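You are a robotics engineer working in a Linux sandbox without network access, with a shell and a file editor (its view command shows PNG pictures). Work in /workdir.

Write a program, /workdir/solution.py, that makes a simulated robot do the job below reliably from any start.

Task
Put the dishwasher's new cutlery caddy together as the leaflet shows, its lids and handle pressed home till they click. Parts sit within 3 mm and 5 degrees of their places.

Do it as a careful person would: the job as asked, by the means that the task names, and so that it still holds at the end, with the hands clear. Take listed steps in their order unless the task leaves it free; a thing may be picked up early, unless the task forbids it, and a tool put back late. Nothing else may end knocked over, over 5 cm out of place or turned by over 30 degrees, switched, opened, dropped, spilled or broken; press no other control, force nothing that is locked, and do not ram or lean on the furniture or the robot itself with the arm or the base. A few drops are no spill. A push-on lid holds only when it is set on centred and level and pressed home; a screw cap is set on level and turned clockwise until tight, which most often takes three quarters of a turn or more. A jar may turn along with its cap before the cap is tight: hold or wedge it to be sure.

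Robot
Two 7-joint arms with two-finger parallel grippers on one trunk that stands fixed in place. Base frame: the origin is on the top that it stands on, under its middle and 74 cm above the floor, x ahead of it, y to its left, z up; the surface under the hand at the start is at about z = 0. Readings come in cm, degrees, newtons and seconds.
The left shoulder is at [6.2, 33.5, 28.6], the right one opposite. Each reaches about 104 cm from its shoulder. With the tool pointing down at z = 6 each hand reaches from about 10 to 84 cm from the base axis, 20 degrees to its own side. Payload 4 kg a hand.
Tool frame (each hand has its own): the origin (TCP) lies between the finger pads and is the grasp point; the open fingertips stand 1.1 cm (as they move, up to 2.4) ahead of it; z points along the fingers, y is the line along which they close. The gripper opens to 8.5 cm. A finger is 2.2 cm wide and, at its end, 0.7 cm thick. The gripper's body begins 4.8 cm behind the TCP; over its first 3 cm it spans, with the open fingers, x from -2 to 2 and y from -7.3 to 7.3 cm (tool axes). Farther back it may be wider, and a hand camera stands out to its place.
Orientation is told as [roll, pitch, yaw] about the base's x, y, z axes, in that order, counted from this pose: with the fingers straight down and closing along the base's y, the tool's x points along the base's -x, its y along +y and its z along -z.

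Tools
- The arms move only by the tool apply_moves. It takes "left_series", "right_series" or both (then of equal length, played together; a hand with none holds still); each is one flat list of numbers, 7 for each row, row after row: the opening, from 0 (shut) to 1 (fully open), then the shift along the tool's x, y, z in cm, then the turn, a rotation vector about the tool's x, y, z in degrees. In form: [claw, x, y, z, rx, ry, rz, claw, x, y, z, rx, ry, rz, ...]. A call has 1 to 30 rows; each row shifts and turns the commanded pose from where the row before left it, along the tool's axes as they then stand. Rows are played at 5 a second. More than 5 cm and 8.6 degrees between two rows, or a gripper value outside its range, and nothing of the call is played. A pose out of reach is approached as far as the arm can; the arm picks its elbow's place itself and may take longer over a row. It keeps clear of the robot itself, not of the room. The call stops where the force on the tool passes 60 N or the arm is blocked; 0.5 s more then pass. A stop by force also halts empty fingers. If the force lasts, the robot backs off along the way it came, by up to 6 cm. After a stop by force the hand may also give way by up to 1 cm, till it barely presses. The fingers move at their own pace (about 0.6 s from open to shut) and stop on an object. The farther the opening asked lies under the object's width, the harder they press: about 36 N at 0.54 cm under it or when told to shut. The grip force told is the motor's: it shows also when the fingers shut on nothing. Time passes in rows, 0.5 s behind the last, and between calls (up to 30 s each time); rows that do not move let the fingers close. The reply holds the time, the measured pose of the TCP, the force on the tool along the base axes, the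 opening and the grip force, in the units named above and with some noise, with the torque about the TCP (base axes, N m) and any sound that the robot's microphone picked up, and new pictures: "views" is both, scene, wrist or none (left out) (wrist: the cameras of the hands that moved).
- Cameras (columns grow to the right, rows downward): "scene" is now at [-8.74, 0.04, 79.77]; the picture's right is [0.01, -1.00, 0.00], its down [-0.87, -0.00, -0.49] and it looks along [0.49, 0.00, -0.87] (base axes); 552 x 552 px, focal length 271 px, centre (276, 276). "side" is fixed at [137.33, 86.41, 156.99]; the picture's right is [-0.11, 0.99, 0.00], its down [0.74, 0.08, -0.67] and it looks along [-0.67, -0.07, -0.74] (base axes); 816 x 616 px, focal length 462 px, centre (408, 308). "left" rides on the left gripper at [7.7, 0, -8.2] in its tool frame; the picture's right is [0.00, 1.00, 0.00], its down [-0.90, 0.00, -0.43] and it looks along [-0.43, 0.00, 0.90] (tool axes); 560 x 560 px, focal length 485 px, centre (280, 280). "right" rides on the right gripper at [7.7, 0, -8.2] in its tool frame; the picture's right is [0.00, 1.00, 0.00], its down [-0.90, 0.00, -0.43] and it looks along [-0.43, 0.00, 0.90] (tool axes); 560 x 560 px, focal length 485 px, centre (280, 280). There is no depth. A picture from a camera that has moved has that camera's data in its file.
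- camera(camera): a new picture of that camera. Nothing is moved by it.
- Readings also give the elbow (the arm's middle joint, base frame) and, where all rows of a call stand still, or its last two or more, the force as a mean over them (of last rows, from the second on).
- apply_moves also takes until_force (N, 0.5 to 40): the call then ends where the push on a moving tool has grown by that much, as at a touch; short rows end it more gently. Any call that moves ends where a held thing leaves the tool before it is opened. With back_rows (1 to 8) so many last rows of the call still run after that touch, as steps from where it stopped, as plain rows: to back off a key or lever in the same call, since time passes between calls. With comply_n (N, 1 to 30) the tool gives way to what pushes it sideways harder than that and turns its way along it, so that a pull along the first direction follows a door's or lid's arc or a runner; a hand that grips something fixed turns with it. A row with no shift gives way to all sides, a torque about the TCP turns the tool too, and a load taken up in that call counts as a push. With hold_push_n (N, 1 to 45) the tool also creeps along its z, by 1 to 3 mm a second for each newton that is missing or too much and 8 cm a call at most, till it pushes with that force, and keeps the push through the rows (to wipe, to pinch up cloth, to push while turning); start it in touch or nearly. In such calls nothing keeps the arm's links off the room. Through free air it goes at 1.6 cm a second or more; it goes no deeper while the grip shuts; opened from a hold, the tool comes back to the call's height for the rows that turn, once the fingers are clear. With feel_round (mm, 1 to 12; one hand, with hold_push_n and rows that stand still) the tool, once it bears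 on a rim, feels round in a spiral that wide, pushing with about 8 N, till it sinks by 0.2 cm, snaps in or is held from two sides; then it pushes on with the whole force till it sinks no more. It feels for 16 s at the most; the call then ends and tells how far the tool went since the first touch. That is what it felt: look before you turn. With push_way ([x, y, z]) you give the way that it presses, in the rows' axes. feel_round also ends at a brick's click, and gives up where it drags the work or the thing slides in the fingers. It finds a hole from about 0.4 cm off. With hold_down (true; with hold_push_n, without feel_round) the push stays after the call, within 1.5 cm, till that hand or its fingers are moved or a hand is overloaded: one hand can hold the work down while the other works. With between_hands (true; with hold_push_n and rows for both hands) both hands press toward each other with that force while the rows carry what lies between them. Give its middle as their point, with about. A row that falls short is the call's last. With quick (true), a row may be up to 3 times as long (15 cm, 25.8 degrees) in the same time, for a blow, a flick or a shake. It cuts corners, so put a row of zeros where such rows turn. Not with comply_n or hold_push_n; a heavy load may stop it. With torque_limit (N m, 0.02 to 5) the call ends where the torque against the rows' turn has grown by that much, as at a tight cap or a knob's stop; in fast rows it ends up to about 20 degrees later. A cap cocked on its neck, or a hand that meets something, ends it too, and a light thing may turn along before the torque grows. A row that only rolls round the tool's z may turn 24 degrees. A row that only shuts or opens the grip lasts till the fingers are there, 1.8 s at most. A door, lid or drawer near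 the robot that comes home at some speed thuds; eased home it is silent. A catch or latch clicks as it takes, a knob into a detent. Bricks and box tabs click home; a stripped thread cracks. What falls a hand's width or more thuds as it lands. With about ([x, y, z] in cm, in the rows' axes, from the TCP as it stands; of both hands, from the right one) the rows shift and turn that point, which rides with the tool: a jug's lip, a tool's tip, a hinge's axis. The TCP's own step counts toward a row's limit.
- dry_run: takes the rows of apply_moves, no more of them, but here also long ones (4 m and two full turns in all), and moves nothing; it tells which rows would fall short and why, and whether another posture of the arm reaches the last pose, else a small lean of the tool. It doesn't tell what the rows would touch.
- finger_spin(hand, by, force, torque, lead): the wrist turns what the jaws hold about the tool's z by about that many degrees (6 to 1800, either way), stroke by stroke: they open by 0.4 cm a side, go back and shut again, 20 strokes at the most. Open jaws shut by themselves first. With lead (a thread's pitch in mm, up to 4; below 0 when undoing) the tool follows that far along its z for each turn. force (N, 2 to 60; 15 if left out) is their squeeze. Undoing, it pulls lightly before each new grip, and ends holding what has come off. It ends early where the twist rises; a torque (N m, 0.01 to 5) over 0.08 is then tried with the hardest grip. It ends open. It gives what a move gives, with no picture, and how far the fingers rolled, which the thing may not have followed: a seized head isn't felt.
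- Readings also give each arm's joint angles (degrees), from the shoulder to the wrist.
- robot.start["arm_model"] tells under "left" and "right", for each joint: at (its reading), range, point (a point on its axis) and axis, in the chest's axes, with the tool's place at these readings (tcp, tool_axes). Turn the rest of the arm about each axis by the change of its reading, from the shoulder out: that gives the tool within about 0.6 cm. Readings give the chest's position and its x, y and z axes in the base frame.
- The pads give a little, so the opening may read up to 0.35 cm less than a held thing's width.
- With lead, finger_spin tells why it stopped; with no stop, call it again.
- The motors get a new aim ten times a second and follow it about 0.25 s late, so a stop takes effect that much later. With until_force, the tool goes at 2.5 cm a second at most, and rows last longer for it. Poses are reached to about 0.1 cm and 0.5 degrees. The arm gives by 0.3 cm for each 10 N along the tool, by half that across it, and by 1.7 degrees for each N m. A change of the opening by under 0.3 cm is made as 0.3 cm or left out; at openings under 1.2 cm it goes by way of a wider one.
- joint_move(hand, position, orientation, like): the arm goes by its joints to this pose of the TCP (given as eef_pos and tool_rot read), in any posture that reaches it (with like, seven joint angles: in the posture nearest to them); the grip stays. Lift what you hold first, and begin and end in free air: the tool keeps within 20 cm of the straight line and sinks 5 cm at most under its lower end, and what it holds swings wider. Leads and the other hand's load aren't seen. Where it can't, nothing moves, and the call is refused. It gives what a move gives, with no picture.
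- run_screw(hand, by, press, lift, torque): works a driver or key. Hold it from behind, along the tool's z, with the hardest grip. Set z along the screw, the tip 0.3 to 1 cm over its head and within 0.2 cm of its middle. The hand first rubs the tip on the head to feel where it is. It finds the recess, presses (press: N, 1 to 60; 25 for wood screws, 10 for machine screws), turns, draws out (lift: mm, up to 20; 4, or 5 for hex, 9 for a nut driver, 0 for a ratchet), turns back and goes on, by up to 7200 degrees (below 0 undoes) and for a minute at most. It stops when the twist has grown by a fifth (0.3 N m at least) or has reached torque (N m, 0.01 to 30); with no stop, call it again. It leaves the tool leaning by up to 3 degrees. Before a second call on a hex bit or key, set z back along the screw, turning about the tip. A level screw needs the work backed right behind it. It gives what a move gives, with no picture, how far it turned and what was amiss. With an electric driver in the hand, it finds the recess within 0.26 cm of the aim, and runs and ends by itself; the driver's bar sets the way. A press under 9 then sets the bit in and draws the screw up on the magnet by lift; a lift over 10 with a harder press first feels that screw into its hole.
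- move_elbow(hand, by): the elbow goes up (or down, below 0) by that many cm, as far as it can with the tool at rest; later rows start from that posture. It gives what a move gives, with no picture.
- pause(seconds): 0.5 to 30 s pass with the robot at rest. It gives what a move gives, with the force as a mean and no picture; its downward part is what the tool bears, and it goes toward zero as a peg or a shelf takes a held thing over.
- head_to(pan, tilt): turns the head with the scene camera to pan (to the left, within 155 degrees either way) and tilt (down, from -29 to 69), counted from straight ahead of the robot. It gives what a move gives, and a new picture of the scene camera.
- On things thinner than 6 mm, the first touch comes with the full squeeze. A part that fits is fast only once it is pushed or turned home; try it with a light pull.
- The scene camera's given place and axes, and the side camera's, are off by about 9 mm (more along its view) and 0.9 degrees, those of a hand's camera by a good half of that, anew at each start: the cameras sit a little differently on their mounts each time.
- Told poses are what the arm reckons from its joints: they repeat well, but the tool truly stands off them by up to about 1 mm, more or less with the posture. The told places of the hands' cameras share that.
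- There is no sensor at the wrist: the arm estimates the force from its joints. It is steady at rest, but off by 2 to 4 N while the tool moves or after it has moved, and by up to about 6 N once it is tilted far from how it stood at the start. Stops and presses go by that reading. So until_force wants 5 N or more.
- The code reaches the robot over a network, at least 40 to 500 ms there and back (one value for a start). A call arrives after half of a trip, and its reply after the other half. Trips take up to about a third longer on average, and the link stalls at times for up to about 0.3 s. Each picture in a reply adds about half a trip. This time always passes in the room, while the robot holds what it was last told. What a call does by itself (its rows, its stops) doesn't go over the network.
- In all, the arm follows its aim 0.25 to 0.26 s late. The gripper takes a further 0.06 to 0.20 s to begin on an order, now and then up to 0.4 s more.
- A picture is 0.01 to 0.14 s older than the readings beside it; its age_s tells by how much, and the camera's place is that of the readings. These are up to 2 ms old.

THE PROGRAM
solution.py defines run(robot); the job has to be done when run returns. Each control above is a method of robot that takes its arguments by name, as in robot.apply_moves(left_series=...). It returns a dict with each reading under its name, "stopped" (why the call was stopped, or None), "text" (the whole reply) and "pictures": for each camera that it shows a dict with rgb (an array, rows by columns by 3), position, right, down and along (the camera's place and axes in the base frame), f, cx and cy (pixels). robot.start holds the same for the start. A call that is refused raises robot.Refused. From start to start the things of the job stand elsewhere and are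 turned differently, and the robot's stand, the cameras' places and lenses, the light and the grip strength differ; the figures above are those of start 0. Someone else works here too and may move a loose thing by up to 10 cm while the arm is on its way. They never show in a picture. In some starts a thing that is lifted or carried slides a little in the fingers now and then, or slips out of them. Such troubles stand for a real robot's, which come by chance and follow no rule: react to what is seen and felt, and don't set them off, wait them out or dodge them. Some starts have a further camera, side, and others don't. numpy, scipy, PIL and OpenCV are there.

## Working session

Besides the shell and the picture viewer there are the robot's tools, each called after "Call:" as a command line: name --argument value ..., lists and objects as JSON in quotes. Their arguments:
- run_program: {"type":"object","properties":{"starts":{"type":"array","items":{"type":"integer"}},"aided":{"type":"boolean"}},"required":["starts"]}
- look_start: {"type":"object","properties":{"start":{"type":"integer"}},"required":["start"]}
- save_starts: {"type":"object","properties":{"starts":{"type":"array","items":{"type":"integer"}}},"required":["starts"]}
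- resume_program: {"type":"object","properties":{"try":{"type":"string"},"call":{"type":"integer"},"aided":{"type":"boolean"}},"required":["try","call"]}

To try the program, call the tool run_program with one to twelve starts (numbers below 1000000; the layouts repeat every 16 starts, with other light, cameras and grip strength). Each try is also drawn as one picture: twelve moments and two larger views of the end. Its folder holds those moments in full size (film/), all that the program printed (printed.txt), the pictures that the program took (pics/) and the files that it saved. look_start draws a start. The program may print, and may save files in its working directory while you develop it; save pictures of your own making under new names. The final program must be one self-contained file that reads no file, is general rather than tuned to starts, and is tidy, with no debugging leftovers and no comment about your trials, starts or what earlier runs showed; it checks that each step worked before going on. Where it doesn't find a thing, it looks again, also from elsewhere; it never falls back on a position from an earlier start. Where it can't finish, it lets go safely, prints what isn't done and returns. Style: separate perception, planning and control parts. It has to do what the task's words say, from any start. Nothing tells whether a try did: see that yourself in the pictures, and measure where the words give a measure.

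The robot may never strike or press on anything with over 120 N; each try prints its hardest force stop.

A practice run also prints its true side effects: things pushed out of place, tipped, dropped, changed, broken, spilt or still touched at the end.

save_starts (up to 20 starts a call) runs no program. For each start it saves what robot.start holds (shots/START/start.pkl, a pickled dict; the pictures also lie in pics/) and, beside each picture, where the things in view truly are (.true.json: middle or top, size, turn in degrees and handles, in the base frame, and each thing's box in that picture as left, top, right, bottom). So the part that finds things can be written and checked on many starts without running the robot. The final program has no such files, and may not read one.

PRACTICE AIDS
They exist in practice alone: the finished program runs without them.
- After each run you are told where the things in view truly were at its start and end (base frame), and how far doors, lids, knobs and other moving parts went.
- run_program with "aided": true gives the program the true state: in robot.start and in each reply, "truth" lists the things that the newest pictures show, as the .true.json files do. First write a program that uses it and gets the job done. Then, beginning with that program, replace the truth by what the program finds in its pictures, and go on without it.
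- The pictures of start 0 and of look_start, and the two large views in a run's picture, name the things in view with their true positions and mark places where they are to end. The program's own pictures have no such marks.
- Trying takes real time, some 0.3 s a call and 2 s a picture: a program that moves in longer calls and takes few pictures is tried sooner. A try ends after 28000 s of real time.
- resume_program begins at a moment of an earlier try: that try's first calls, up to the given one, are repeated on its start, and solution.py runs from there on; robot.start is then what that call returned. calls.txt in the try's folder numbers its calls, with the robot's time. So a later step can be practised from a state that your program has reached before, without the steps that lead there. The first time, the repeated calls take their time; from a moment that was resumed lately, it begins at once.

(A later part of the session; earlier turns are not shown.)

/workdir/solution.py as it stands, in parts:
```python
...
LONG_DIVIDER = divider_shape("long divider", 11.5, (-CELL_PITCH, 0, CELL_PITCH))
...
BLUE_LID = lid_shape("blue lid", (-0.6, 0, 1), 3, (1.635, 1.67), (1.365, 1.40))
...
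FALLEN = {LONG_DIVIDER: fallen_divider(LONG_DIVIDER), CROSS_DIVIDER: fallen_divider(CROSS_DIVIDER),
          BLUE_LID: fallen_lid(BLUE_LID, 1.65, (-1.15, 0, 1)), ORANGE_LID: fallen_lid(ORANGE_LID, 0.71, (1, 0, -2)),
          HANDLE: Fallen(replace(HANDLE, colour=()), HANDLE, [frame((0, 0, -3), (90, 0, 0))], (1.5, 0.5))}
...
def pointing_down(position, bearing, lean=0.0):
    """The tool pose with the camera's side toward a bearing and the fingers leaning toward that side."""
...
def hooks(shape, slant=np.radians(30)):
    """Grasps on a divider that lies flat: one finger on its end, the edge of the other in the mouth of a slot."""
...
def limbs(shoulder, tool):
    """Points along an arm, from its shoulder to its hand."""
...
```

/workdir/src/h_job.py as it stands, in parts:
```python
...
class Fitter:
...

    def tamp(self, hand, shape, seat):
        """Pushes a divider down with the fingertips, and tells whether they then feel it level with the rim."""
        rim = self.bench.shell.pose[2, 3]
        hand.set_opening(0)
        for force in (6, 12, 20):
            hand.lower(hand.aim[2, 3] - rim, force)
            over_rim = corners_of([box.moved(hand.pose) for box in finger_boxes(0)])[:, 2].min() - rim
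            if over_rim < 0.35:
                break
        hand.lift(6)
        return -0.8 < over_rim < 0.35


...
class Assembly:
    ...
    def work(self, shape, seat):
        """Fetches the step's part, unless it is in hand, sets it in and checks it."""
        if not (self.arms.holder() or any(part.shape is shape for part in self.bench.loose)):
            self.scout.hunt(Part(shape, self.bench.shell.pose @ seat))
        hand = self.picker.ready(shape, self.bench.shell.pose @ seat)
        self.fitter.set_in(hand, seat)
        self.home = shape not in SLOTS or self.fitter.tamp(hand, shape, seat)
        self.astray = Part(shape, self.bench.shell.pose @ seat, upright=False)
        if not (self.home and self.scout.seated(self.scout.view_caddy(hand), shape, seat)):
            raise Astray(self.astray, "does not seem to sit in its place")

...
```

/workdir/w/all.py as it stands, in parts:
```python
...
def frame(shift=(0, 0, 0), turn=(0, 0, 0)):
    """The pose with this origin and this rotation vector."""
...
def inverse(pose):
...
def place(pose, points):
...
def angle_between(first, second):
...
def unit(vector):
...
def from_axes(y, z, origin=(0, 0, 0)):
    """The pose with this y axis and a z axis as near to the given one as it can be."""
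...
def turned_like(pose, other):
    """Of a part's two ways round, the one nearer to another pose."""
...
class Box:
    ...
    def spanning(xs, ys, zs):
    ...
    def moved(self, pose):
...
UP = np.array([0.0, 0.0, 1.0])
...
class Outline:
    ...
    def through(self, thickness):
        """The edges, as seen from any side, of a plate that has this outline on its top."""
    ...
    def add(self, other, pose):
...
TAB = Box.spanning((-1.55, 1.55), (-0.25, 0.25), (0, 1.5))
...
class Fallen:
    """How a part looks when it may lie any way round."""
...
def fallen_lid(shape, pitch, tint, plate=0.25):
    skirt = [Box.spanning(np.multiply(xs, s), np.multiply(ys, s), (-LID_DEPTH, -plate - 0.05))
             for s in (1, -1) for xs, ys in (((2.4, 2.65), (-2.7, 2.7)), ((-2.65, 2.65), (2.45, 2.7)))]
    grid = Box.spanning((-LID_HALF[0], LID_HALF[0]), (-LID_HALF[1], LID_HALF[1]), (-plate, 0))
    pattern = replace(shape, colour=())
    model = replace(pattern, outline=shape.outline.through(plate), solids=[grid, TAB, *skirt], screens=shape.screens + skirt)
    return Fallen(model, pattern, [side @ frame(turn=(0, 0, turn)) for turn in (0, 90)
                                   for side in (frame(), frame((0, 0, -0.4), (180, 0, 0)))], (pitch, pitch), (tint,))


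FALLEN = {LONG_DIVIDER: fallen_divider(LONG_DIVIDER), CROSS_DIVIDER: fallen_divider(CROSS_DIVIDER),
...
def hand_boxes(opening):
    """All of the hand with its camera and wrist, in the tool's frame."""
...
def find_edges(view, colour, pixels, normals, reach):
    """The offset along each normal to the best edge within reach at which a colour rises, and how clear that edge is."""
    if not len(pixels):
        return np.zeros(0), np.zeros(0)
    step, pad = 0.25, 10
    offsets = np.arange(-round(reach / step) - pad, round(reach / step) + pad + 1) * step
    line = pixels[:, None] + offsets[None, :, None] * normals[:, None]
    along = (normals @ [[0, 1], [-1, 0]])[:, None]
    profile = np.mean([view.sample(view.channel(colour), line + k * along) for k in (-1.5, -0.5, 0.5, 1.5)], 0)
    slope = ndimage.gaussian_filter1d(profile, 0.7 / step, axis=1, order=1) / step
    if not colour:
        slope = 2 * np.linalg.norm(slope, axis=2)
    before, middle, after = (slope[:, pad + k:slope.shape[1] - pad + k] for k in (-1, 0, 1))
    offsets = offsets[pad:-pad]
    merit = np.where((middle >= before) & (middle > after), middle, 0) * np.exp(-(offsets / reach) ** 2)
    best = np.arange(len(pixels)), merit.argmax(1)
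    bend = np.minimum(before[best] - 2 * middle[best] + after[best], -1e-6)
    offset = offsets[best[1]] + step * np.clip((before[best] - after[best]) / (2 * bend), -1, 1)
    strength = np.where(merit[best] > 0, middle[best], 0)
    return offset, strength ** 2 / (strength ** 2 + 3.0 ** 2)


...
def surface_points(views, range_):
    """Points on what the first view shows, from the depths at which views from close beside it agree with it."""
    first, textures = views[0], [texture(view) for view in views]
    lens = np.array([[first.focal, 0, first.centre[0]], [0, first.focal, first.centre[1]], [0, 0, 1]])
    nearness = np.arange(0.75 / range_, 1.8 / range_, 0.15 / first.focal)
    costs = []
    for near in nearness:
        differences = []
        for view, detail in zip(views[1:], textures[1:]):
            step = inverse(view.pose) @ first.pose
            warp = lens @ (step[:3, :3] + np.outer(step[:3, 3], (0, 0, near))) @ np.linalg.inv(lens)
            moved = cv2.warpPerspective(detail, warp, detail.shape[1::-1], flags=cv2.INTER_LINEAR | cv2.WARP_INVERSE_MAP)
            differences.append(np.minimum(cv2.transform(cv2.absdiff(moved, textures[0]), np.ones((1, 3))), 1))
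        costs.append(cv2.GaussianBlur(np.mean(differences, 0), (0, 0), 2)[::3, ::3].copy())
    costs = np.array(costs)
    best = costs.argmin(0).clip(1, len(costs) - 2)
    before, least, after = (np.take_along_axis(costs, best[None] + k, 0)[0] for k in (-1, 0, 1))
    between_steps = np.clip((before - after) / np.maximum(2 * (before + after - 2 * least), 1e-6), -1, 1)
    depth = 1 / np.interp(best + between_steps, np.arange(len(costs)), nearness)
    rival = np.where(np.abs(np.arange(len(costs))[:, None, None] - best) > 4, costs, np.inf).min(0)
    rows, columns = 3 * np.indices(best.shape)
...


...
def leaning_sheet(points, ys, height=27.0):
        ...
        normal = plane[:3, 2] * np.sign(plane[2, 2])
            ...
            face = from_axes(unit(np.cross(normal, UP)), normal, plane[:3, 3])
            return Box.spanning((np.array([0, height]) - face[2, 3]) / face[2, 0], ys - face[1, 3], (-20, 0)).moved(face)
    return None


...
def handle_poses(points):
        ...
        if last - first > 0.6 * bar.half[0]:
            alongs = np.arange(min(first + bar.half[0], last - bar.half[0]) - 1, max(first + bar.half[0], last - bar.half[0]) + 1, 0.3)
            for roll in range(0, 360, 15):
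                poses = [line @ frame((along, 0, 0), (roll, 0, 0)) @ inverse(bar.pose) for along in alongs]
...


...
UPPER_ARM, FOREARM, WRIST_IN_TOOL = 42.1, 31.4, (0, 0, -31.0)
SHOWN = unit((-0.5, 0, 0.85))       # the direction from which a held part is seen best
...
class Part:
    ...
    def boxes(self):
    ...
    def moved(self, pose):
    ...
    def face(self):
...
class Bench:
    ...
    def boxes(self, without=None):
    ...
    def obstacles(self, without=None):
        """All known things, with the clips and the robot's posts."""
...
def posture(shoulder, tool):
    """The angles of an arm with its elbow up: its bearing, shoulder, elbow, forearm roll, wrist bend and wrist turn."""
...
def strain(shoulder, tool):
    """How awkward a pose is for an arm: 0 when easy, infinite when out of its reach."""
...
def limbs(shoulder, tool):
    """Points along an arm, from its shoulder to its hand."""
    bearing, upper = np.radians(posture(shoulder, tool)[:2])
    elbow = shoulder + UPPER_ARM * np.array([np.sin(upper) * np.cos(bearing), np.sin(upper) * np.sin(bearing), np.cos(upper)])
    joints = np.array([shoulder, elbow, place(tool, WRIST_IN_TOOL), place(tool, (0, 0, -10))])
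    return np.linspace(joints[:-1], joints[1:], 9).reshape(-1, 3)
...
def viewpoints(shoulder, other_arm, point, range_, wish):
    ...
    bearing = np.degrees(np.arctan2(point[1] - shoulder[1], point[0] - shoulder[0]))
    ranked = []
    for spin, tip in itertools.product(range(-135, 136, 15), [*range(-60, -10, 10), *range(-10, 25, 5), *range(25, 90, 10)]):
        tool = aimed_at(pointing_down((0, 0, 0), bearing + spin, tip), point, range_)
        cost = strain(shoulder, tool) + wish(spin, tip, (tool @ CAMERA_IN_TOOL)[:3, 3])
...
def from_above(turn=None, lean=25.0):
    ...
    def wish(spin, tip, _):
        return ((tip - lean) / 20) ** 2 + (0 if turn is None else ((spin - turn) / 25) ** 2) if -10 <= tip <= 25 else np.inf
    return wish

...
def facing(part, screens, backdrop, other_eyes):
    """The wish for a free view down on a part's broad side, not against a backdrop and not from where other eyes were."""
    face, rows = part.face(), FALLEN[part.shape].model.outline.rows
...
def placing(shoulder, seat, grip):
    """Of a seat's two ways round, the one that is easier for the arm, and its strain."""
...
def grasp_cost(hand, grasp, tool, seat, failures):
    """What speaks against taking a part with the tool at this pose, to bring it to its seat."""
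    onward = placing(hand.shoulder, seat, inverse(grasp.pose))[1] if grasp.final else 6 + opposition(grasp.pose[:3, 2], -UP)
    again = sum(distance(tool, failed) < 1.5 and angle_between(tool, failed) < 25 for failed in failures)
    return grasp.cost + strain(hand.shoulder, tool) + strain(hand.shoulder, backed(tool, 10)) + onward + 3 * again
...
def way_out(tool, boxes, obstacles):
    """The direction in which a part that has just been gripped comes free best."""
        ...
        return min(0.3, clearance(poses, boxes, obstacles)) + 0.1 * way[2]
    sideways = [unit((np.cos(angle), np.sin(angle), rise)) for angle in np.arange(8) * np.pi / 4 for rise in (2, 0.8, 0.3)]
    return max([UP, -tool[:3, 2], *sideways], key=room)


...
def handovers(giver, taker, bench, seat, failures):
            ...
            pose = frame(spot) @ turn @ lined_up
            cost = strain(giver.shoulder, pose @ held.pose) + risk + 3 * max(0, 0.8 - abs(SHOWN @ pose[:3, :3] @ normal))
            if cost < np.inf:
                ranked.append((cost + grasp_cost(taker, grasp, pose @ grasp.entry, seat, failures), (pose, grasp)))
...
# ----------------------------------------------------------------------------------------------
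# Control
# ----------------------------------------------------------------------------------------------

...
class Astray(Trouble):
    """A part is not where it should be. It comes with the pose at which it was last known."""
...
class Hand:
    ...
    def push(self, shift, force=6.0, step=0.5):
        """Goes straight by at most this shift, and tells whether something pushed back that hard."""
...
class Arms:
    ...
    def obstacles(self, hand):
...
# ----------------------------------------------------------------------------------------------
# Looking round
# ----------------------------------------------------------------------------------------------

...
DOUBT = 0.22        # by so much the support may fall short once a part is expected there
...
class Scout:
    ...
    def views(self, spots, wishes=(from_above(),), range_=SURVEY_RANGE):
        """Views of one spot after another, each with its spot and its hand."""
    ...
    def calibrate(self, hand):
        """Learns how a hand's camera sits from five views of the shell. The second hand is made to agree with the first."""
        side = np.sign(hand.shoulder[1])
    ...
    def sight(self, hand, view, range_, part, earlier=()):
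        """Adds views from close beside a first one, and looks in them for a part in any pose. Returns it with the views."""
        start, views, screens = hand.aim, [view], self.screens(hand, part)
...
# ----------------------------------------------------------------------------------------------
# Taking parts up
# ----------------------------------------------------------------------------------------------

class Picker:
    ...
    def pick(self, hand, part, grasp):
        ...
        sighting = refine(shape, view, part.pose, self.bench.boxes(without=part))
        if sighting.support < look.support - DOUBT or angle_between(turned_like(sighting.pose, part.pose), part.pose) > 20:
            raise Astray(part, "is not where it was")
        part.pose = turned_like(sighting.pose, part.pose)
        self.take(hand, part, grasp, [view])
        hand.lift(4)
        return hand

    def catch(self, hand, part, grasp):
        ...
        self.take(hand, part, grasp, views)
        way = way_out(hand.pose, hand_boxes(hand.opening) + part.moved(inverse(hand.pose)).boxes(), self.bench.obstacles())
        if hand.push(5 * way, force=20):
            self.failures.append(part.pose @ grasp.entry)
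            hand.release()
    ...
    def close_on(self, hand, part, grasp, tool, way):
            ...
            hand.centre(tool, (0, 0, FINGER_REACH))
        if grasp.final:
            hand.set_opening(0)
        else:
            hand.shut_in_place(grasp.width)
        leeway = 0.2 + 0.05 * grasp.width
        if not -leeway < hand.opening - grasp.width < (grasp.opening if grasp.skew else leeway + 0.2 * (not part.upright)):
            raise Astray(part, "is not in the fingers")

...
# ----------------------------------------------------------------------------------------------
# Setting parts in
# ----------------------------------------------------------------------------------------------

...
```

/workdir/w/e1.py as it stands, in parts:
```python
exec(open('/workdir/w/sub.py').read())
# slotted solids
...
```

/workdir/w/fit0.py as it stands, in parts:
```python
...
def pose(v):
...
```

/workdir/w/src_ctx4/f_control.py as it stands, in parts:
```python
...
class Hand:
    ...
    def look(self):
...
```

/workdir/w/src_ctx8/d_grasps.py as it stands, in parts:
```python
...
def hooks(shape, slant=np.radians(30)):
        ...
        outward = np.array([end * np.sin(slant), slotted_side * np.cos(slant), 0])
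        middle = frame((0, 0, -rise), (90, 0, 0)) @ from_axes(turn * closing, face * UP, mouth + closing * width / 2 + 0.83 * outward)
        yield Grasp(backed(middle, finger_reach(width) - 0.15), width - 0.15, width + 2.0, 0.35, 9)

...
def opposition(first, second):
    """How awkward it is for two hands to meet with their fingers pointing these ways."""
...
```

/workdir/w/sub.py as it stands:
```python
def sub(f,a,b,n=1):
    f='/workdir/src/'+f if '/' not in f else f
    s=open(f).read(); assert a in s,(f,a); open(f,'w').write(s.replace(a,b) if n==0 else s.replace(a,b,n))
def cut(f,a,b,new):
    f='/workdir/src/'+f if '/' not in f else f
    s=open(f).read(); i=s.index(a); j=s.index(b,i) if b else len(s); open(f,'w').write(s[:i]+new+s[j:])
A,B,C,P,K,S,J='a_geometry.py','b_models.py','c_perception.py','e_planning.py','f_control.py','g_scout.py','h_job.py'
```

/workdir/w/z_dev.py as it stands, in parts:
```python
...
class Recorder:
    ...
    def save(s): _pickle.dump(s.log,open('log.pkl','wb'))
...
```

```bash
cd /workdir; cat > w/e.py <<'E'
exec(open('/workdir/w/sub.py').read())
G='d_grasps.py'
sub(B,'''    model = replace(pattern, outline=shape.outline.through(plate), solids=[grid, TAB, *skirt], screens=shape.screens + skirt)
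    return Fallen(model, pattern, [side @ frame(turn=(0, 0, turn)) for turn in (0, 90)
                                   for side in (frame(), frame((0, 0, -0.4), (180, 0, 0)))], (pitch, pitch), (tint,))
''','''    model = replace(pattern, outline=shape.outline.through(plate), solids=[grid, TAB, *skirt],
                    screens=shape.screens + skirt)
    sides = [side @ frame(turn=(0, 0, turn)) for turn in (0, 90) for side in (frame(), frame((0, 0, -0.4), (180, 0, 0)))]
    return Fallen(model, pattern, sides, (pitch, pitch), (tint,))
'''.replace("sides = [side @ frame(turn=(0, 0, turn)) for turn in (0, 90) for side in (frame(), frame((0, 0, -0.4), (180, 0, 0)))]","top, underside = frame(), frame((0, 0, -0.4), (180, 0, 0))\n    sides = [side @ frame(turn=(0, 0, turn)) for turn in (0, 90) for side in (top, underside)]"))
sub(C,'"""The offset along each normal to the best edge within reach at which a colour rises, and how clear that edge is."""','"""The offset along each normal to the best edge within reach at which a colour rises, and how clear it is."""')
sub(C,'''            moved = cv2.warpPerspective(detail, warp, detail.shape[1::-1], flags=cv2.INTER_LINEAR | cv2.WARP_INVERSE_MAP)
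''','''            moved = cv2.warpPerspective(detail, warp, detail.shape[1::-1],
                                        flags=cv2.INTER_LINEAR | cv2.WARP_INVERSE_MAP)
''')
sub(C,'''            return Box.spanning((np.array([0, height]) - face[2, 3]) / face[2, 0], ys - face[1, 3], (-20, 0)).moved(face)
''','''            up_the_face = (np.array([0, height]) - face[2, 3]) / face[2, 0]
            return Box.spanning(up_the_face, ys - face[1, 3], (-20, 0)).moved(face)
''')
sub(C,'''            alongs = np.arange(min(first + bar.half[0], last - bar.half[0]) - 1, max(first + bar.half[0], last - bar.half[0]) + 1, 0.3)
''','''            middles = first + bar.half[0], last - bar.half[0]
            alongs = np.arange(min(middles) - 1, max(middles) + 1, 0.3)
''')
sub(G,'''        middle = frame((0, 0, -rise), (90, 0, 0)) @ from_axes(turn * closing, face * UP, mouth + closing * width / 2 + 0.83 * outward)
''','''        between_pads = mouth + closing * width / 2 + 0.83 * outward
        middle = frame((0, 0, -rise), (90, 0, 0)) @ from_axes(turn * closing, face * UP, between_pads)
''')
sub(P,'''    bearing, upper = np.radians(posture(shoulder, tool)[:2])
    elbow = shoulder + UPPER_ARM * np.array([np.sin(upper) * np.cos(bearing), np.sin(upper) * np.sin(bearing), np.cos(upper)])
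''','''    bearing, upper = posture(shoulder, tool)[:2]
    elbow = place(frame(shoulder, (0, 0, bearing)) @ frame(turn=(0, upper, 0)), UPPER_ARM * UP)
''')
sub(P,'''    ranked = []
    for spin, tip in itertools.product(range(-135, 136, 15), [*range(-60, -10, 10), *range(-10, 25, 5), *range(25, 90, 10)]):
''','''    tips, ranked = [*range(-60, -10, 10), *range(-10, 25, 5), *range(25, 90, 10)], []
    for spin, tip in itertools.product(range(-135, 136, 15), tips):
''')
sub(P,'''        return ((tip - lean) / 20) ** 2 + (0 if turn is None else ((spin - turn) / 25) ** 2) if -10 <= tip <= 25 else np.inf
''','''        if not -10 <= tip <= 25:
            return np.inf
        return ((tip - lean) / 20) ** 2 + (0 if turn is None else ((spin - turn) / 25) ** 2)
''')
sub(P,'''"""The wish for a free view down on a part's broad side, not against a backdrop and not from where other eyes were."""''','''"""The wish for a free view down on a part's broad side, not against a backdrop and away from other eyes."""''')
sub(P,'''    onward = placing(hand.shoulder, seat, inverse(grasp.pose))[1] if grasp.final else 6 + opposition(grasp.pose[:3, 2], -UP)
''','''    if grasp.final:
        onward = placing(hand.shoulder, seat, inverse(grasp.pose))[1]
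    else:
        onward = 6 + opposition(grasp.pose[:3, 2], -UP)
''')
sub(P,'''    sideways = [unit((np.cos(angle), np.sin(angle), rise)) for angle in np.arange(8) * np.pi / 4 for rise in (2, 0.8, 0.3)]
''','''    sideways = [unit((np.cos(angle), np.sin(angle), rise))
                for angle in np.arange(8) * np.pi / 4 for rise in (2, 0.8, 0.3)]
''')
sub(P,'''            cost = strain(giver.shoulder, pose @ held.pose) + risk + 3 * max(0, 0.8 - abs(SHOWN @ pose[:3, :3] @ normal))
''','''            edge_on = max(0, 0.8 - abs(SHOWN @ pose[:3, :3] @ normal))
            cost = strain(giver.shoulder, pose @ held.pose) + risk + 3 * edge_on
''')
sub(S,'''"""Learns how a hand's camera sits from five views of the shell. The second hand is made to agree with the first."""''','''"""Learns how a hand's camera sits from five views of the shell, and makes the hands agree on its place."""''')
sub(S,'''"""Adds views from close beside a first one, and looks in them for a part in any pose. Returns it with the views."""''','''"""Adds views from close beside a first one. Returns what they show of a part in any pose, and the views."""''')
sub(J,'''        if sighting.support < look.support - DOUBT or angle_between(turned_like(sighting.pose, part.pose), part.pose) > 20:
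            raise Astray(part, "is not where it was")
        part.pose = turned_like(sighting.pose, part.pose)
''','''        pose = turned_like(sighting.pose, part.pose)
        if sighting.support < look.support - DOUBT or angle_between(pose, part.pose) > 20:
            raise Astray(part, "is not where it was")
        part.pose = pose
''')
sub(J,'''        way = way_out(hand.pose, hand_boxes(hand.opening) + part.moved(inverse(hand.pose)).boxes(), self.bench.obstacles())
        if hand.push(5 * way, force=20):
''','''        boxes = hand_boxes(hand.opening) + part.moved(inverse(hand.pose)).boxes()
        if hand.push(5 * way_out(hand.pose, boxes, self.bench.obstacles()), force=20):
''')
sub(J,'''        if not -leeway < hand.opening - grasp.width < (grasp.opening if grasp.skew else leeway + 0.2 * (not part.upright)):
''','''        surplus = grasp.opening if grasp.skew else leeway + 0.2 * (not part.upright)
        if not -leeway < hand.opening - grasp.width < surplus:
''')
sub(K,'# Control\n','# Control: the arms\n'); sub(S,'# Looking round\n','# Control: looking round\n'); sub(J,'# Taking parts up\n','# Control: taking parts up\n'); sub(J,'# Setting parts in\n','# Control: setting parts in\n')
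E
python3 w/e.py; awk 'length>120 {print FILENAME":"FNR": "$0}' src/*.py; cat > w/unused.py <<'E'
import ast,re,glob,collections
s=''.join(open(f).read() for f in sorted(glob.glob('/workdir/src/*.py'))); t=ast.parse(s)
c=collections.Counter(re.findall(r'[A-Za-z_]\w*',s))
names=set()
for n in ast.walk(t):
    if isinstance(n,(ast.FunctionDef,ast.ClassDef)): names.add(n.name)
    if isinstance(n,ast.Name) and isinstance(n.ctx,ast.Store): names.add(n.id)
    if isinstance(n,ast.Attribute) and isinstance(n.ctx,ast.Store): names.add(n.attr)
    if isinstance(n,ast.alias): names.add(n.asname or n.name)
print('once:',[n for n in names if c[n]==1])
for f in ast.walk(t):
    if isinstance(f,ast.FunctionDef):
        loads={n.id for n in ast.walk(f) if isinstance(n,ast.Name) and isinstance(n.ctx,ast.Load)}
        st={n.id for n in ast.walk(f) if isinstance(n,ast.Name) and isinstance(n.ctx,ast.Store)}|{a.arg for a in f.args.args}
        u=[n for n in st-loads if not n.startswith('_') and n!='self']
        if u: print(f.name,u)
E
python3 w/unused.py
```

```text
once: []
tamp ['shape', 'seat']
```

```bash
cd /workdir; sed -i 's/def tamp(self, hand, shape, seat):/def tamp(self, hand):/; s/self.fitter.tamp(hand, shape, seat)/self.fitter.tamp(hand)/' src/h_job.py; grep -n "tamp" src/h_job.py; ./build.sh final; OMP_NUM_THREADS=1 python3 - <<'E'
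exec(open('/workdir/solution.py').read())
old={}; exec(''.join(open(f).read() for f in sorted(__import__('glob').glob('/workdir/w/src_ctx8/*.py'))),old)
sh=np.array([6.2,33.5,28.6]); T=pointing_down((40,5,20),30,10)
print(np.abs(limbs(sh,T)-old['limbs'](sh,T)).max(), [np.abs(a.pose-b.pose).max() for a,b in zip(hooks(LONG_DIVIDER),old['hooks'](old['LONG_DIVIDER']))][:3], np.abs(np.array(FALLEN[BLUE_LID].sides)-np.array(old['FALLEN'][old['BLUE_LID']].sides)).max())
E
cp solution.py w/final_v1.py
```

```text
264:    def tamp(self, hand):
305:        self.home = shape not in SLOTS or self.fitter.tamp(hand)
336:            self.home = self.fitter.tamp(hand)
2181 solution.py
0.0 [np.float64(0.0), np.float64(0.0), np.float64(0.0)] 0.0
```

Call:
run_program --starts '[65,66,67,68,69,70,71,72,73,74]'

```text
start 65: the program ran to its end; ended at 740 s after 324 calls; force stops 0; side effects: none; picture: runs/039_start65/film.png
truly, at the start (base frame, cm): long divider middle [37.8, -28.0, 5.3], turned -90.0 degrees; cross divider middle [26.5, -28.8, 5.3], turned -90.0 degrees; cross divider middle [26.5, -19.3, 5.3], turned -90.0 degrees; cross divider middle [26.5, -37.8, 5.3], turned -90.0 degrees; blue grid lid middle [32.0, 34.5, 2.0], turned -90.0 degrees; blue grid lid middle [21.9, 37.3, 2.0], turned 178.0 degrees; blue grid lid middle [39.9, 38.5, 2.0], turned -112.0 degrees; blue grid lid middle [36.7, 25.8, 2.0], turned -98.0 degrees; orange grid lid middle [23.6, 6.6, 2.0], turned 127.0 degrees; orange grid lid middle [12.0, -10.9, 1.2], turned 132.0 degrees; caddy handle middle [45.0, -26.0, 5.9], turned -90.0 degrees; cutlery caddy shell middle [36.0, 0.0, 5.6], turned -90.0 degrees; caddy leaflet middle [59.4, 1.0, 13.3], turned -90.0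 degrees; brown parts board middle [33.5, 0.0, 1.5], turned -90.0 degrees
truly, at the end (base frame, cm): long divider middle [35.9, 0.0, 5.7], turned -90.0 degrees; cross divider middle [35.9, 5.8, 5.7], turned -90.0 degrees; cross divider middle [35.8, -0.1, 5.7], turned -90.0 degrees; cross divider middle [35.8, -5.9, 5.7], turned -90.0 degrees; blue grid lid middle [38.8, 2.9, 10.9], turned -90.0 degrees; blue grid lid middle [33.0, -3.0, 10.9], turned 90.0 degrees; blue grid lid middle [33.0, 2.9, 10.9], turned -91.0 degrees; blue grid lid middle [38.8, -3.0, 10.9], turned -90.0 degrees; orange grid lid middle [38.8, -8.9, 10.9], turned 90.0 degrees; orange grid lid middle [33.0, 8.8, 10.9], turned 90.0 degrees; caddy handle middle [35.9, 0.0, 12.9], turned -90.0 degrees; teal t-shirt middle [31.1, -56.7, 3.2], its own corners (two of the hem, then the upper outer ends) [[31.5, -64.6, 0.1], [30.7, -57.4, 0.1], [40.9, -51.8, 0.1], [23.4, -62.2, 0.1]], the middle of its top edge [33.3, -48.3, 0.5], 21% lying open
Trouble: the blue lid slipped out of the fingers

start 66: the program ran to its end; ended at 737 s after 321 calls; force stops 0; side effects: none; picture: runs/039_start66/film.png
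truly, at the start (base frame, cm): long divider middle [37.8, -23.0, 5.3], turned -90.0 degrees; cross divider middle [26.5, -23.8, 5.3], turned -90.0 degrees; cross divider middle [26.5, -14.3, 5.3], turned -90.0 degrees; cross divider middle [26.5, -32.8, 5.3], turned -90.0 degrees; blue grid lid middle [33.0, 30.3, 2.0], turned 113.0 degrees; blue grid lid middle [16.8, 42.6, 1.6], turned 98.0 degrees; blue grid lid middle [41.0, 39.5, 2.0], turned -90.0 degrees; blue grid lid middle [31.7, 43.9, 2.0], turned -12.0 degrees; orange grid lid middle [22.7, 7.5, 2.0], turned -90.0 degrees; orange grid lid middle [17.1, -7.1, 1.7], turned 143.0 degrees; caddy handle middle [45.0, -21.0, 5.9], turned -90.0 degrees; cutlery caddy shell middle [36.0, 5.0, 5.6], turned -90.0 degrees; brown parts board middle [33.5, 5.0, 1.5], turned -90.0 degrees; caddy leaflet middle [60.4, 6.2, 13.3], turned -90.0 degrees
truly, at the end (base frame, cm): long divider middle [35.9, 5.1, 5.7], turned -90.0 degrees; cross divider middle [36.0, 11.0, 5.7], turned -90.0 degrees; cross divider middle [35.9, 5.1, 5.7], turned -90.0 degrees; cross divider middle [35.9, -0.8, 5.7], turned -90.0 degrees; blue grid lid middle [38.9, 2.1, 10.9], turned 90.0 degrees; blue grid lid middle [33.1, 8.0, 10.9], turned 90.0 degrees; blue grid lid middle [38.9, 8.0, 10.9], turned -90.0 degrees; blue grid lid middle [33.1, 2.1, 10.9], turned -90.0 degrees; orange grid lid middle [38.9, -3.8, 10.9], turned 90.0 degrees; orange grid lid middle [33.1, 13.9, 10.9], turned 90.0 degrees; caddy handle middle [36.0, 5.1, 12.9], turned -90.0 degrees; teal t-shirt middle [31.1, -51.7, 3.2], its own corners (two of the hem, then the upper outer ends) [[31.5, -59.6, 0.1], [30.7, -52.4, 0.1], [40.9, -46.8, 0.1], [23.4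, -57.2, 0.1]], the middle of its top edge [33.3, -43.3, 0.5], 21% lying open

start 67: the program ran to its end; ended at 665 s after 337 calls; force stops 0; side effects: none; picture: runs/039_start67/film.png
truly, at the start (base frame, cm): long divider middle [37.8, -38.0, 5.3], turned -90.0 degrees; cross divider middle [26.5, -38.8, 5.3], turned -90.0 degrees; cross divider middle [26.5, -29.3, 5.3], turned -90.0 degrees; cross divider middle [26.5, -47.8, 5.3], turned -90.0 degrees; blue grid lid middle [32.7, 27.1, 2.0], turned -17.0 degrees; blue grid lid middle [17.1, 30.7, 1.6], turned -5.0 degrees; blue grid lid middle [42.3, 28.8, 2.0], turned 29.0 degrees; blue grid lid middle [35.4, 15.2, 2.0], turned -175.0 degrees; orange grid lid middle [20.7, -4.8, 2.0], turned 143.0 degrees; orange grid lid middle [17.6, -22.4, 1.7], turned 116.0 degrees; caddy handle middle [45.0, -36.0, 5.9], turned -90.0 degrees; cutlery caddy shell middle [36.0, -10.0, 5.6], turned -90.0 degrees; caddy leaflet middle [59.5, -10.0, 13.3], turned -90.0 degrees; brown parts board middle [33.5, -10.0, 1.5], turned -90.0 degrees; teal t-shirt middle [31.1, -66.7, 3.2], its own corners (two of the hem, then the upper outer ends) [[31.5, -74.6, 0.1], [30.7, -67.4, 0.1], [40.9, -61.8, 0.1], [23.4, -72.2, 0.1]], the middle of its top edge [33.3, -58.3, 0.5], 21% lying open
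truly, at the end (base frame, cm): long divider middle [36.0, -10.1, 5.7], turned 90.0 degrees; cross divider middle [36.0, -4.1, 5.7], turned -90.0 degrees; cross divider middle [36.0, -10.0, 5.7], turned -90.0 degrees; cross divider middle [36.0, -15.9, 5.7], turned -90.0 degrees; blue grid lid middle [38.9, -7.1, 10.9], turned -90.0 degrees; blue grid lid middle [33.1, -7.1, 10.9], turned 90.0 degrees; blue grid lid middle [33.2, -13.0, 10.9], turned 90.0 degrees; blue grid lid middle [39.0, -13.0, 10.9], turned -90.0 degrees; orange grid lid middle [33.1, -1.2, 10.9], turned 90.0 degrees; orange grid lid middle [39.0, -18.9, 10.9], turned 90.0 degrees; caddy handle middle [36.0, -10.0, 12.9], turned 90.0 degrees; teal t-shirt middle [31.1, -66.7, 3.2], its own corners (two of the hem, then the upper outer ends) [[31.5, -74.6, 0.1], [30.7, -67.4, 0.1], [40.9, -61.8, 0.1], [23.4, -72.2, 0.1]], the middle of its top edge [33.3, -58.3, 0.5], 21% lying open

start 68: the program ran to its end; ended at 304 s after 124 calls; force stops 0; side effects: none; picture: runs/039_start68/film.png
truly, at the start (base frame, cm): long divider middle [32.8, -28.0, 5.3], turned -90.0 degrees; cross divider middle [21.5, -28.8, 5.3], turned -90.0 degrees; cross divider middle [21.5, -19.3, 5.3], turned -90.0 degrees; cross divider middle [21.5, -37.8, 5.3], turned -90.0 degrees; blue grid lid middle [27.7, 40.5, 2.0], turned -156.0 degrees; blue grid lid middle [15.8, 41.8, 1.7], turned -148.0 degrees; blue grid lid middle [35.4, 31.9, 2.0], turned 7.0 degrees; blue grid lid middle [36.0, 24.0, 2.0], turned -90.0 degrees; orange grid lid middle [17.4, 5.4, 2.0], turned -88.0 degrees; orange grid lid middle [8.1, -17.0, 1.2], turned 14.0 degrees; caddy handle middle [40.0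, -26.0, 5.9], turned -90.0 degrees; caddy leaflet middle [54.5, 0.0, 13.3], turned -90.0 degrees; cutlery caddy shell middle [31.0, 0.0, 5.6], turned -90.0 degrees; brown parts board middle [28.5, 0.0, 1.5], turned -90.0 degrees
truly, at the end (base frame, cm): long divider middle [30.4, 0.2, 4.5], turned -90.0 degrees; cross divider middle [21.5, -28.8, 5.3], turned -90.0 degrees; cross divider middle [21.5, -19.3, 5.3], turned -90.0 degrees; cross divider middle [21.5, -37.8, 5.3], turned -90.0 degrees; blue grid lid middle [27.7, 40.5, 2.0], turned -156.0 degrees; blue grid lid middle [15.8, 41.8, 1.7], turned -148.0 degrees; blue grid lid middle [35.4, 31.9, 2.0], turned 7.0 degrees; blue grid lid middle [36.0, 24.0, 2.0], turned -90.0 degrees; orange grid lid middle [17.4, 5.4, 2.0], turned -88.0 degrees; orange grid lid middle [8.1, -17.0, 1.2], turned 14.0 degrees; caddy handle middle [40.0, -26.0, 5.9], turned -90.0 degrees; teal t-shirt middle [26.1, -56.7, 3.2], its own corners (two of the hem, then the upper outer ends) [[26.5, -64.6, 0.1], [25.7, -57.4, 0.1], [35.9, -51.8, 0.1], [18.4, -62.2, 0.1]], the middle of its top edge [28.3, -48.3, 0.5], 21% lying open
Trouble: the long divider slipped out of the fingers
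Trouble: no long divider is in reach
Trouble: no long divider is in reach
Trouble: no long divider is in reach
Trouble: no long divider is in reach
Trouble: no long divider is in reach
Trouble: no long divider is in reach
Trouble: no long divider is in reach
Trouble: no long divider is in reach
Trouble: no long divider is in reach
Trouble: no long divider is in reach
Trouble: no long divider is in reach
Not fitted: long divider, cross divider, cross divider, cross divider, blue lid, blue lid, blue lid, blue lid, orange lid, orange lid, handle

start 69: the program ran to its end; ended at 593 s after 296 calls; force stops 0; side effects: none; picture: runs/039_start69/film.png
truly, at the start (base frame, cm): long divider middle [37.8, -23.0, 5.3], turned -90.0 degrees; cross divider middle [26.5, -23.8, 5.3], turned -90.0 degrees; cross divider middle [26.5, -14.3, 5.3], turned -90.0 degrees; cross divider middle [26.5, -32.8, 5.3], turned -90.0 degrees; blue grid lid middle [38.6, 47.2, 1.7], turned 93.0 degrees; blue grid lid middle [26.1, 46.4, 1.9], turned 22.0 degrees; blue grid lid middle [41.0, 39.5, 2.0], turned -90.0 degrees; blue grid lid middle [41.0, 29.0, 2.0], turned -90.0 degrees; orange grid lid middle [22.1, 10.4, 2.0], turned -18.0 degrees; orange grid lid middle [13.1, -11.2, 1.2], turned 111.0 degrees; caddy handle middle [45.0, -21.0, 5.9], turned -90.0 degrees; cutlery caddy shell middle [36.0, 5.0, 5.6], turned -90.0 degrees; brown parts board middle [33.5, 5.0, 1.5], turned -90.0 degrees; caddy leaflet middle [59.5, 5.0, 13.3], turned -90.0 degrees
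truly, at the end (base frame, cm): long divider middle [35.9, 5.0, 5.7], turned -90.0 degrees; cross divider middle [35.8, 10.8, 5.7], turned -90.0 degrees; cross divider middle [35.8, 5.0, 5.7], turned -90.0 degrees; cross divider middle [35.9, -0.9, 5.7], turned -90.0 degrees; blue grid lid middle [33.0, 7.9, 10.9], turned 90.0 degrees; blue grid lid middle [33.0, 2.0, 10.9], turned -90.0 degrees; blue grid lid middle [38.8, 7.9, 10.9], turned -90.0 degrees; blue grid lid middle [38.8, 2.0, 10.9], turned -90.0 degrees; orange grid lid middle [38.8, -3.9, 10.9], turned 90.0 degrees; orange grid lid middle [33.0, 13.8, 10.9], turned -90.0 degrees; caddy handle middle [35.9, 5.0, 12.9], turned -90.0 degrees; teal t-shirt middle [31.1, -51.7, 3.2], its own corners (two of the hem, then the upper outer ends) [[31.5, -59.6, 0.1], [30.7, -52.4, 0.1], [40.9, -46.8, 0.1], [23.4, -57.2, 0.1]], the middle of its top edge [33.3, -43.3, 0.5], 21% lying open

start 70: the program ran to its end; ended at 689 s after 314 calls; force stops 0; side effects: none; picture: runs/039_start70/film.png
truly, at the start (base frame, cm): long divider middle [37.8, -38.0, 5.3], turned -90.0 degrees; cross divider middle [26.5, -38.8, 5.3], turned -90.0 degrees; cross divider middle [26.5, -29.3, 5.3], turned -90.0 degrees; cross divider middle [26.5, -47.8, 5.3], turned -90.0 degrees; blue grid lid middle [39.7, 22.3, 2.0], turned 81.0 degrees; blue grid lid middle [22.7, 31.8, 1.8], turned -45.0 degrees; blue grid lid middle [40.0, 31.6, 1.8], turned 10.0 degrees; blue grid lid middle [37.4, 13.9, 2.0], turned 165.0 degrees; orange grid lid middle [22.6, -0.7, 2.0], turned -144.0 degrees; orange grid lid middle [19.8, -19.8, 2.0], turned 148.0 degrees; caddy handle middle [45.0, -36.0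, 5.9], turned -90.0 degrees; cutlery caddy shell middle [36.0, -10.0, 5.6], turned -90.0 degrees; caddy leaflet middle [60.2, -12.4, 13.3], turned -90.0 degrees; brown parts board middle [33.5, -10.0, 1.5], turned -90.0 degrees
truly, at the end (base frame, cm): long divider middle [35.8, -10.0, 5.7], turned 90.0 degrees; cross divider middle [35.8, -4.0, 5.7], turned -90.0 degrees; cross divider middle [35.9, -10.0, 5.7], turned -90.0 degrees; cross divider middle [35.8, -15.9, 5.7], turned -90.0 degrees; blue grid lid middle [38.8, -7.0, 10.9], turned 90.0 degrees; blue grid lid middle [33.0, -7.0, 10.9], turned -90.0 degrees; blue grid lid middle [33.0, -12.9, 10.9], turned -90.0 degrees; blue grid lid middle [38.8, -12.9, 10.9], turned -90.0 degrees; orange grid lid middle [33.0, -1.1, 10.9], turned 90.0 degrees; orange grid lid middle [38.8, -18.8, 10.9], turned 90.0 degrees; caddy handle middle [35.9, -10.0, 12.9], turned 90.0 degrees; teal t-shirt middle [31.1, -66.7, 3.2], its own corners (two of the hem, then the upper outer ends) [[31.5, -74.6, 0.1], [30.7, -67.4, 0.1], [40.9, -61.8, 0.1], [23.4, -72.2, 0.1]], the middle of its top edge [33.3, -58.3, 0.5], 21% lying open

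start 71: the program ran to its end; ended at 615 s after 301 calls; force stops 0; side effects: none; picture: runs/039_start71/film.png
truly, at the start (base frame, cm): long divider middle [37.8, -23.0, 5.3], turned -90.0 degrees; cross divider middle [26.5, -23.8, 5.3], turned -90.0 degrees; cross divider middle [26.5, -14.3, 5.3], turned -90.0 degrees; cross divider middle [26.5, -32.8, 5.3], turned -90.0 degrees; blue grid lid middle [32.0, 39.5, 2.0], turned -90.0 degrees; blue grid lid middle [21.9, 44.8, 2.0], turned -40.0 degrees; blue grid lid middle [40.9, 41.7, 2.0], turned 45.0 degrees; blue grid lid middle [37.9, 28.8, 2.0], turned -132.0 degrees; orange grid lid middle [21.3, 10.4, 2.0], turned 148.0 degrees; orange grid lid middle [24.9, -8.5, 2.0], turned 161.0 degrees; caddy handle middle [45.0, -21.0, 5.9], turned -90.0 degrees; cutlery caddy shell middle [36.0, 5.0, 5.6], turned -90.0 degrees; caddy leaflet middle [59.5, 5.0, 13.3], turned -90.0 degrees; brown parts board middle [33.5, 5.0, 1.5], turned -90.0 degrees
truly, at the end (base frame, cm): long divider middle [35.9, 5.0, 5.7], turned -90.0 degrees; cross divider middle [35.9, 10.9, 5.7], turned -90.0 degrees; cross divider middle [35.9, 5.0, 5.7], turned -90.0 degrees; cross divider middle [35.9, -0.9, 5.7], turned -90.0 degrees; blue grid lid middle [38.8, 7.9, 10.9], turned -90.0 degrees; blue grid lid middle [33.0, 7.9, 10.9], turned -90.0 degrees; blue grid lid middle [33.0, 2.0, 10.9], turned 90.0 degrees; blue grid lid middle [38.8, 2.0, 10.9], turned -90.0 degrees; orange grid lid middle [33.0, 13.8, 10.9], turned -90.0 degrees; orange grid lid middle [38.8, -3.9, 10.9], turned 90.0 degrees; caddy handle middle [35.9, 5.0, 12.9], turned -90.0 degrees; teal t-shirt middle [31.1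, -51.7, 3.2], its own corners (two of the hem, then the upper outer ends) [[31.5, -59.6, 0.1], [30.7, -52.4, 0.1], [40.9, -46.8, 0.1], [23.4, -57.2, 0.1]], the middle of its top edge [33.3, -43.3, 0.5], 21% lying open

start 72: the program ran to its end; ended at 646 s after 311 calls; force stops 0; side effects: none; picture: runs/039_start72/film.png
truly, at the start (base frame, cm): long divider middle [37.8, -28.0, 5.3], turned -90.0 degrees; cross divider middle [26.5, -28.8, 5.3], turned -90.0 degrees; cross divider middle [26.5, -19.3, 5.3], turned -90.0 degrees; cross divider middle [26.5, -37.8, 5.3], turned -90.0 degrees; blue grid lid middle [31.8, 38.6, 2.0], turned -78.0 degrees; blue grid lid middle [20.1, 36.4, 2.0], turned 6.0 degrees; blue grid lid middle [40.2, 37.6, 2.0], turned -170.0 degrees; blue grid lid middle [35.0, 20.9, 2.0], turned -117.0 degrees; orange grid lid middle [22.7, 2.5, 2.0], turned -90.0 degrees; orange grid lid middle [25.4, -11.8, 2.0], turned 81.0 degrees; caddy handle middle [45.0, -26.0, 5.9], turned -90.0 degrees; caddy leaflet middle [60.1, 8.1, 13.3], turned -90.0 degrees; cutlery caddy shell middle [36.0, 0.0, 5.6], turned -90.0 degrees; brown parts board middle [33.5, 0.0, 1.5], turned -90.0 degrees
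truly, at the end (base frame, cm): long divider middle [35.9, -0.2, 5.7], turned -90.0 degrees; cross divider middle [35.9, 5.7, 5.7], turned -90.0 degrees; cross divider middle [35.9, -0.2, 5.7], turned -90.0 degrees; cross divider middle [35.8, -6.1, 5.7], turned -90.0 degrees; blue grid lid middle [33.0, 2.8, 10.9], turned -90.0 degrees; blue grid lid middle [33.0, -3.1, 10.9], turned -90.0 degrees; blue grid lid middle [38.8, 2.8, 10.9], turned -90.0 degrees; blue grid lid middle [38.8, -3.1, 10.9], turned -90.0 degrees; orange grid lid middle [33.0, 8.7, 10.9], turned 90.0 degrees; orange grid lid middle [38.8, -9.0, 10.9], turned 90.0 degrees; caddy handle middle [35.9, -0.2, 12.9], turned -90.0 degrees; teal t-shirt middle [31.1, -56.7, 3.2], its own corners (two of the hem, then the upper outer ends) [[31.5, -64.6, 0.1], [30.7, -57.4, 0.1], [40.9, -51.8, 0.1], [23.4, -62.2, 0.1]], the middle of its top edge [33.3, -48.3, 0.5], 21% lying open
Trouble: the handle slipped out of the fingers

start 73: the program ran to its end; ended at 689 s after 321 calls; force stops 0; side effects: none; picture: runs/039_start73/film.png
truly, at the start (base frame, cm): long divider middle [37.8, -28.0, 5.3], turned -90.0 degrees; cross divider middle [26.5, -28.8, 5.3], turned -90.0 degrees; cross divider middle [26.5, -19.3, 5.3], turned -90.0 degrees; cross divider middle [26.5, -37.8, 5.3], turned -90.0 degrees; blue grid lid middle [32.0, 34.5, 2.0], turned -90.0 degrees; blue grid lid middle [18.6, 38.0, 1.9], turned 82.0 degrees; blue grid lid middle [40.5, 41.5, 1.9], turned 166.0 degrees; blue grid lid middle [40.8, 28.5, 2.0], turned -113.0 degrees; orange grid lid middle [24.5, 10.2, 2.0], turned 134.0 degrees; orange grid lid middle [13.5, -12.2, 1.2], turned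 13.0 degrees; caddy handle middle [45.0, -26.0, 5.9], turned -90.0 degrees; cutlery caddy shell middle [36.0, 0.0, 5.6], turned -90.0 degrees; brown parts board middle [33.5, 0.0, 1.5], turned -90.0 degrees; caddy leaflet middle [60.0, -1.3, 13.3], turned -89.0 degrees
truly, at the end (base frame, cm): long divider middle [35.7, 0.0, 5.7], turned -90.0 degrees; cross divider middle [35.7, 6.0, 5.7], turned -90.0 degrees; cross divider middle [35.7, 0.0, 5.7], turned -90.0 degrees; cross divider middle [35.8, -5.9, 5.7], turned -90.0 degrees; blue grid lid middle [38.6, 3.0, 10.9], turned -90.0 degrees; blue grid lid middle [32.9, -3.0, 10.9], turned -90.0 degrees; blue grid lid middle [32.8, 2.9, 10.9], turned 90.0 degrees; blue grid lid middle [38.7, -2.9, 10.9], turned -90.0 degrees; orange grid lid middle [38.7, -8.8, 10.9], turned -90.0 degrees; orange grid lid middle [32.8, 8.8, 10.9], turned 90.0 degrees; caddy handle middle [35.7, 0.0, 12.9], turned -90.0 degrees; teal t-shirt middle [31.1, -56.7, 3.2], its own corners (two of the hem, then the upper outer ends) [[31.5, -64.6, 0.1], [30.7, -57.4, 0.1], [40.9, -51.8, 0.1], [23.4, -62.2, 0.1]], the middle of its top edge [33.3, -48.3, 0.5], 21% lying open

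start 74: the program ran to its end; ended at 696 s after 285 calls; force stops 0; side effects: none; picture: runs/039_start74/film.png
truly, at the start (base frame, cm): long divider middle [37.8, -38.0, 5.3], turned -90.0 degrees; cross divider middle [26.5, -38.8, 5.3], turned -90.0 degrees; cross divider middle [26.5, -29.3, 5.3], turned -90.0 degrees; cross divider middle [26.5, -47.8, 5.3], turned -90.0 degrees; blue grid lid middle [32.2, 30.4, 2.0], turned 160.0 degrees; blue grid lid middle [23.1, 31.8, 1.8], turned -69.0 degrees; blue grid lid middle [41.0, 24.5, 2.0], turned -90.0 degrees; blue grid lid middle [36.2, 14.8, 2.0], turned 8.0 degrees; orange grid lid middle [24.6, -3.9, 2.0], turned 115.0 degrees; orange grid lid middle [16.4, -14.9, 1.6], turned -177.0 degrees; caddy handle middle [45.0, -36.0, 5.9], turned -90.0 degrees; caddy leaflet middle [60.3, -9.7, 13.3], turned -90.0 degrees; cutlery caddy shell middle [36.0, -10.0, 5.6], turned -90.0 degrees; brown parts board middle [33.5, -10.0, 1.5], turned -90.0 degrees; teal t-shirt middle [31.1, -66.7, 3.2], its own corners (two of the hem, then the upper outer ends) [[31.5, -74.6, 0.1], [30.7, -67.4, 0.1], [40.9, -61.8, 0.1], [23.4, -72.2, 0.1]], the middle of its top edge [33.3, -58.3, 0.5], 21% lying open
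truly, at the end (base frame, cm): long divider middle [36.0, -9.9, 5.7], turned 90.0 degrees; cross divider middle [36.0, -4.0, 5.7], turned -90.0 degrees; cross divider middle [36.0, -10.0, 5.7], turned -90.0 degrees; cross divider middle [36.0, -15.8, 5.7], turned -90.0 degrees; blue grid lid middle [33.1, -12.8, 10.9], turned 89.0 degrees; blue grid lid middle [33.1, -6.9, 10.9], turned -90.0 degrees; blue grid lid middle [38.9, -7.0, 10.9], turned -90.0 degrees; blue grid lid middle [38.9, -12.9, 10.9], turned 90.0 degrees; orange grid lid middle [38.8, -18.8, 10.9], turned 90.0 degrees; orange grid lid middle [33.1, -1.0, 10.9], turned -90.0 degrees; caddy handle middle [36.0, -9.9, 12.9], turned 90.0 degrees; teal t-shirt middle [31.1, -66.7, 3.2], its own corners (two of the hem, then the upper outer ends) [[31.5, -74.6, 0.1], [30.7, -67.4, 0.1], [40.9, -61.8, 0.1], [23.4, -72.2, 0.1]], the middle of its top edge [33.3, -58.3, 0.5], 21% lying open
```

```bash
cd /workdir; cmp solution.py w/final_v1.py && echo same; ls runs/039_start68 runs/039_start68/film; ls runs/039_start68/pics | tail -12; tail -42 runs/039_start68/calls.txt | cut -c1-150
```

```text
same
runs/039_start68:
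calls.txt
film
film.png
pics
printed.txt
solution.py

runs/039_start68/film:
00_0s.png
01_18s.png
02_41s.png
03_64s.png
04_83s.png
05_100s.png
06_114s.png
07_141s.png
08_171s.png
09_216s.png
10_266s.png
11_304s.png
133_right.json
133_right.png
137_right.json
137_right.png
141_right.json
141_right.png
144_right.json
144_right.png
147_right.json
147_right.png
150_right.json
150_right.png
83 216.2 s apply_moves
84 216.3 s dry_run
85 218.1 s apply_moves
86 218.2 s dry_run
87 219.8 s apply_moves
88 238.3 s apply_moves
89 238.5 s dry_run
90 244.9 s apply_moves
91 246.6 s apply_moves
92 246.8 s dry_run
93 251.8 s apply_moves
94 253.5 s apply_moves
95 255.6 s joint_move
96 255.8 s dry_run
97 257.4 s apply_moves
98 259.2 s apply_moves
99 259.4 s dry_run
100 264.4 s apply_moves
101 266.3 s apply_moves
102 269.1 s joint_move
103 269.3 s dry_run
104 274.3 s apply_moves
105 276.1 s apply_moves
106 278.5 s joint_move
107 278.7 s dry_run
108 280.3 s apply_moves
109 282.1 s apply_moves
110 282.2 s dry_run
111 283.8 s apply_moves
112 285.7 s apply_moves
113 285.9 s dry_run
114 287.5 s apply_moves
115 289.2 s apply_moves
116 289.4 s dry_run
117 291.0 s apply_moves
118 292.6 s apply_moves
119 292.8 s dry_run
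120 294.3 s apply_moves
121 296.2 s apply_moves
122 296.3 s dry_run
123 302.8 s apply_moves
124 304.2 s apply_moves
```

```bash
cd /workdir; ls runs/039_start68/pics/*.png | xargs -n1 basename | tr '\n' ' '; sed -n '58,83p' runs/039_start68/calls.txt | tr '\n' ';'; python3 - <<'E'
from PIL import Image
import glob
fs=sorted(glob.glob('/workdir/runs/039_start68/pics/*.png'))
sel=[fs[-1],fs[-9],fs[-14]]
o=Image.new('RGB',(1200,400))
for i,f in enumerate(sel): o.paste(Image.open(f).convert('RGB').resize((400,400)).rotate(180),(400*i,0)); print(f)
o.save('/workdir/w/a.png')
E
```

```text
000_left.png 000_right.png 000_scene.png 000_side.png 005_left.png 008_left.png 011_left.png 013_left.png 016_left.png 018_left.png 024_right.png 027_right.png 029_right.png 032_right.png 034_right.png 040_left.png 043_left.png 050_right.png 053_right.png 056_right.png 058_right.png 061_right.png 064_right.png 066_right.png 069_right.png 074_right.png 077_right.png 078_right.png 085_right.png 088_right.png 091_right.png 093_right.png 095_right.png 098_right.png 100_right.png 104_right.png 106_right.png 108_right.png 111_right.png 113_right.png 117_right.png 120_right.png 125_right.png 128_right.png 133_right.png 137_right.png 141_right.png 144_right.png 147_right.png 150_right.png 58 156.5 s apply_moves;59 158.9 s apply_moves;60 160.1 s apply_moves;61 161.2 s apply_moves;62 161.3 s dry_run;63 164.0 s apply_moves;64 165.4 s apply_moves;65 165.5 s dry_run;66 170.5 s apply_moves;67 170.9 s dry_run;68 176.5 s apply_moves;69 177.8 s dry_run;70 179.3 s apply_moves;71 179.4 s dry_run;72 181.2 s apply_moves;73 181.4 s dry_run;74 183.1 s apply_moves;75 183.3 s dry_run;76 184.8 s apply_moves;77 205.0 s dry_run;78 211.6 s apply_moves;79 212.6 s apply_moves;80 212.7 s dry_run;81 214.3 s apply_moves;82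 214.4 s dry_run;83 216.2 s apply_moves;/workdir/runs/039_start68/pics/150_right.png
/workdir/runs/039_start68/pics/120_right.png
/workdir/runs/039_start68/pics/106_right.png
```

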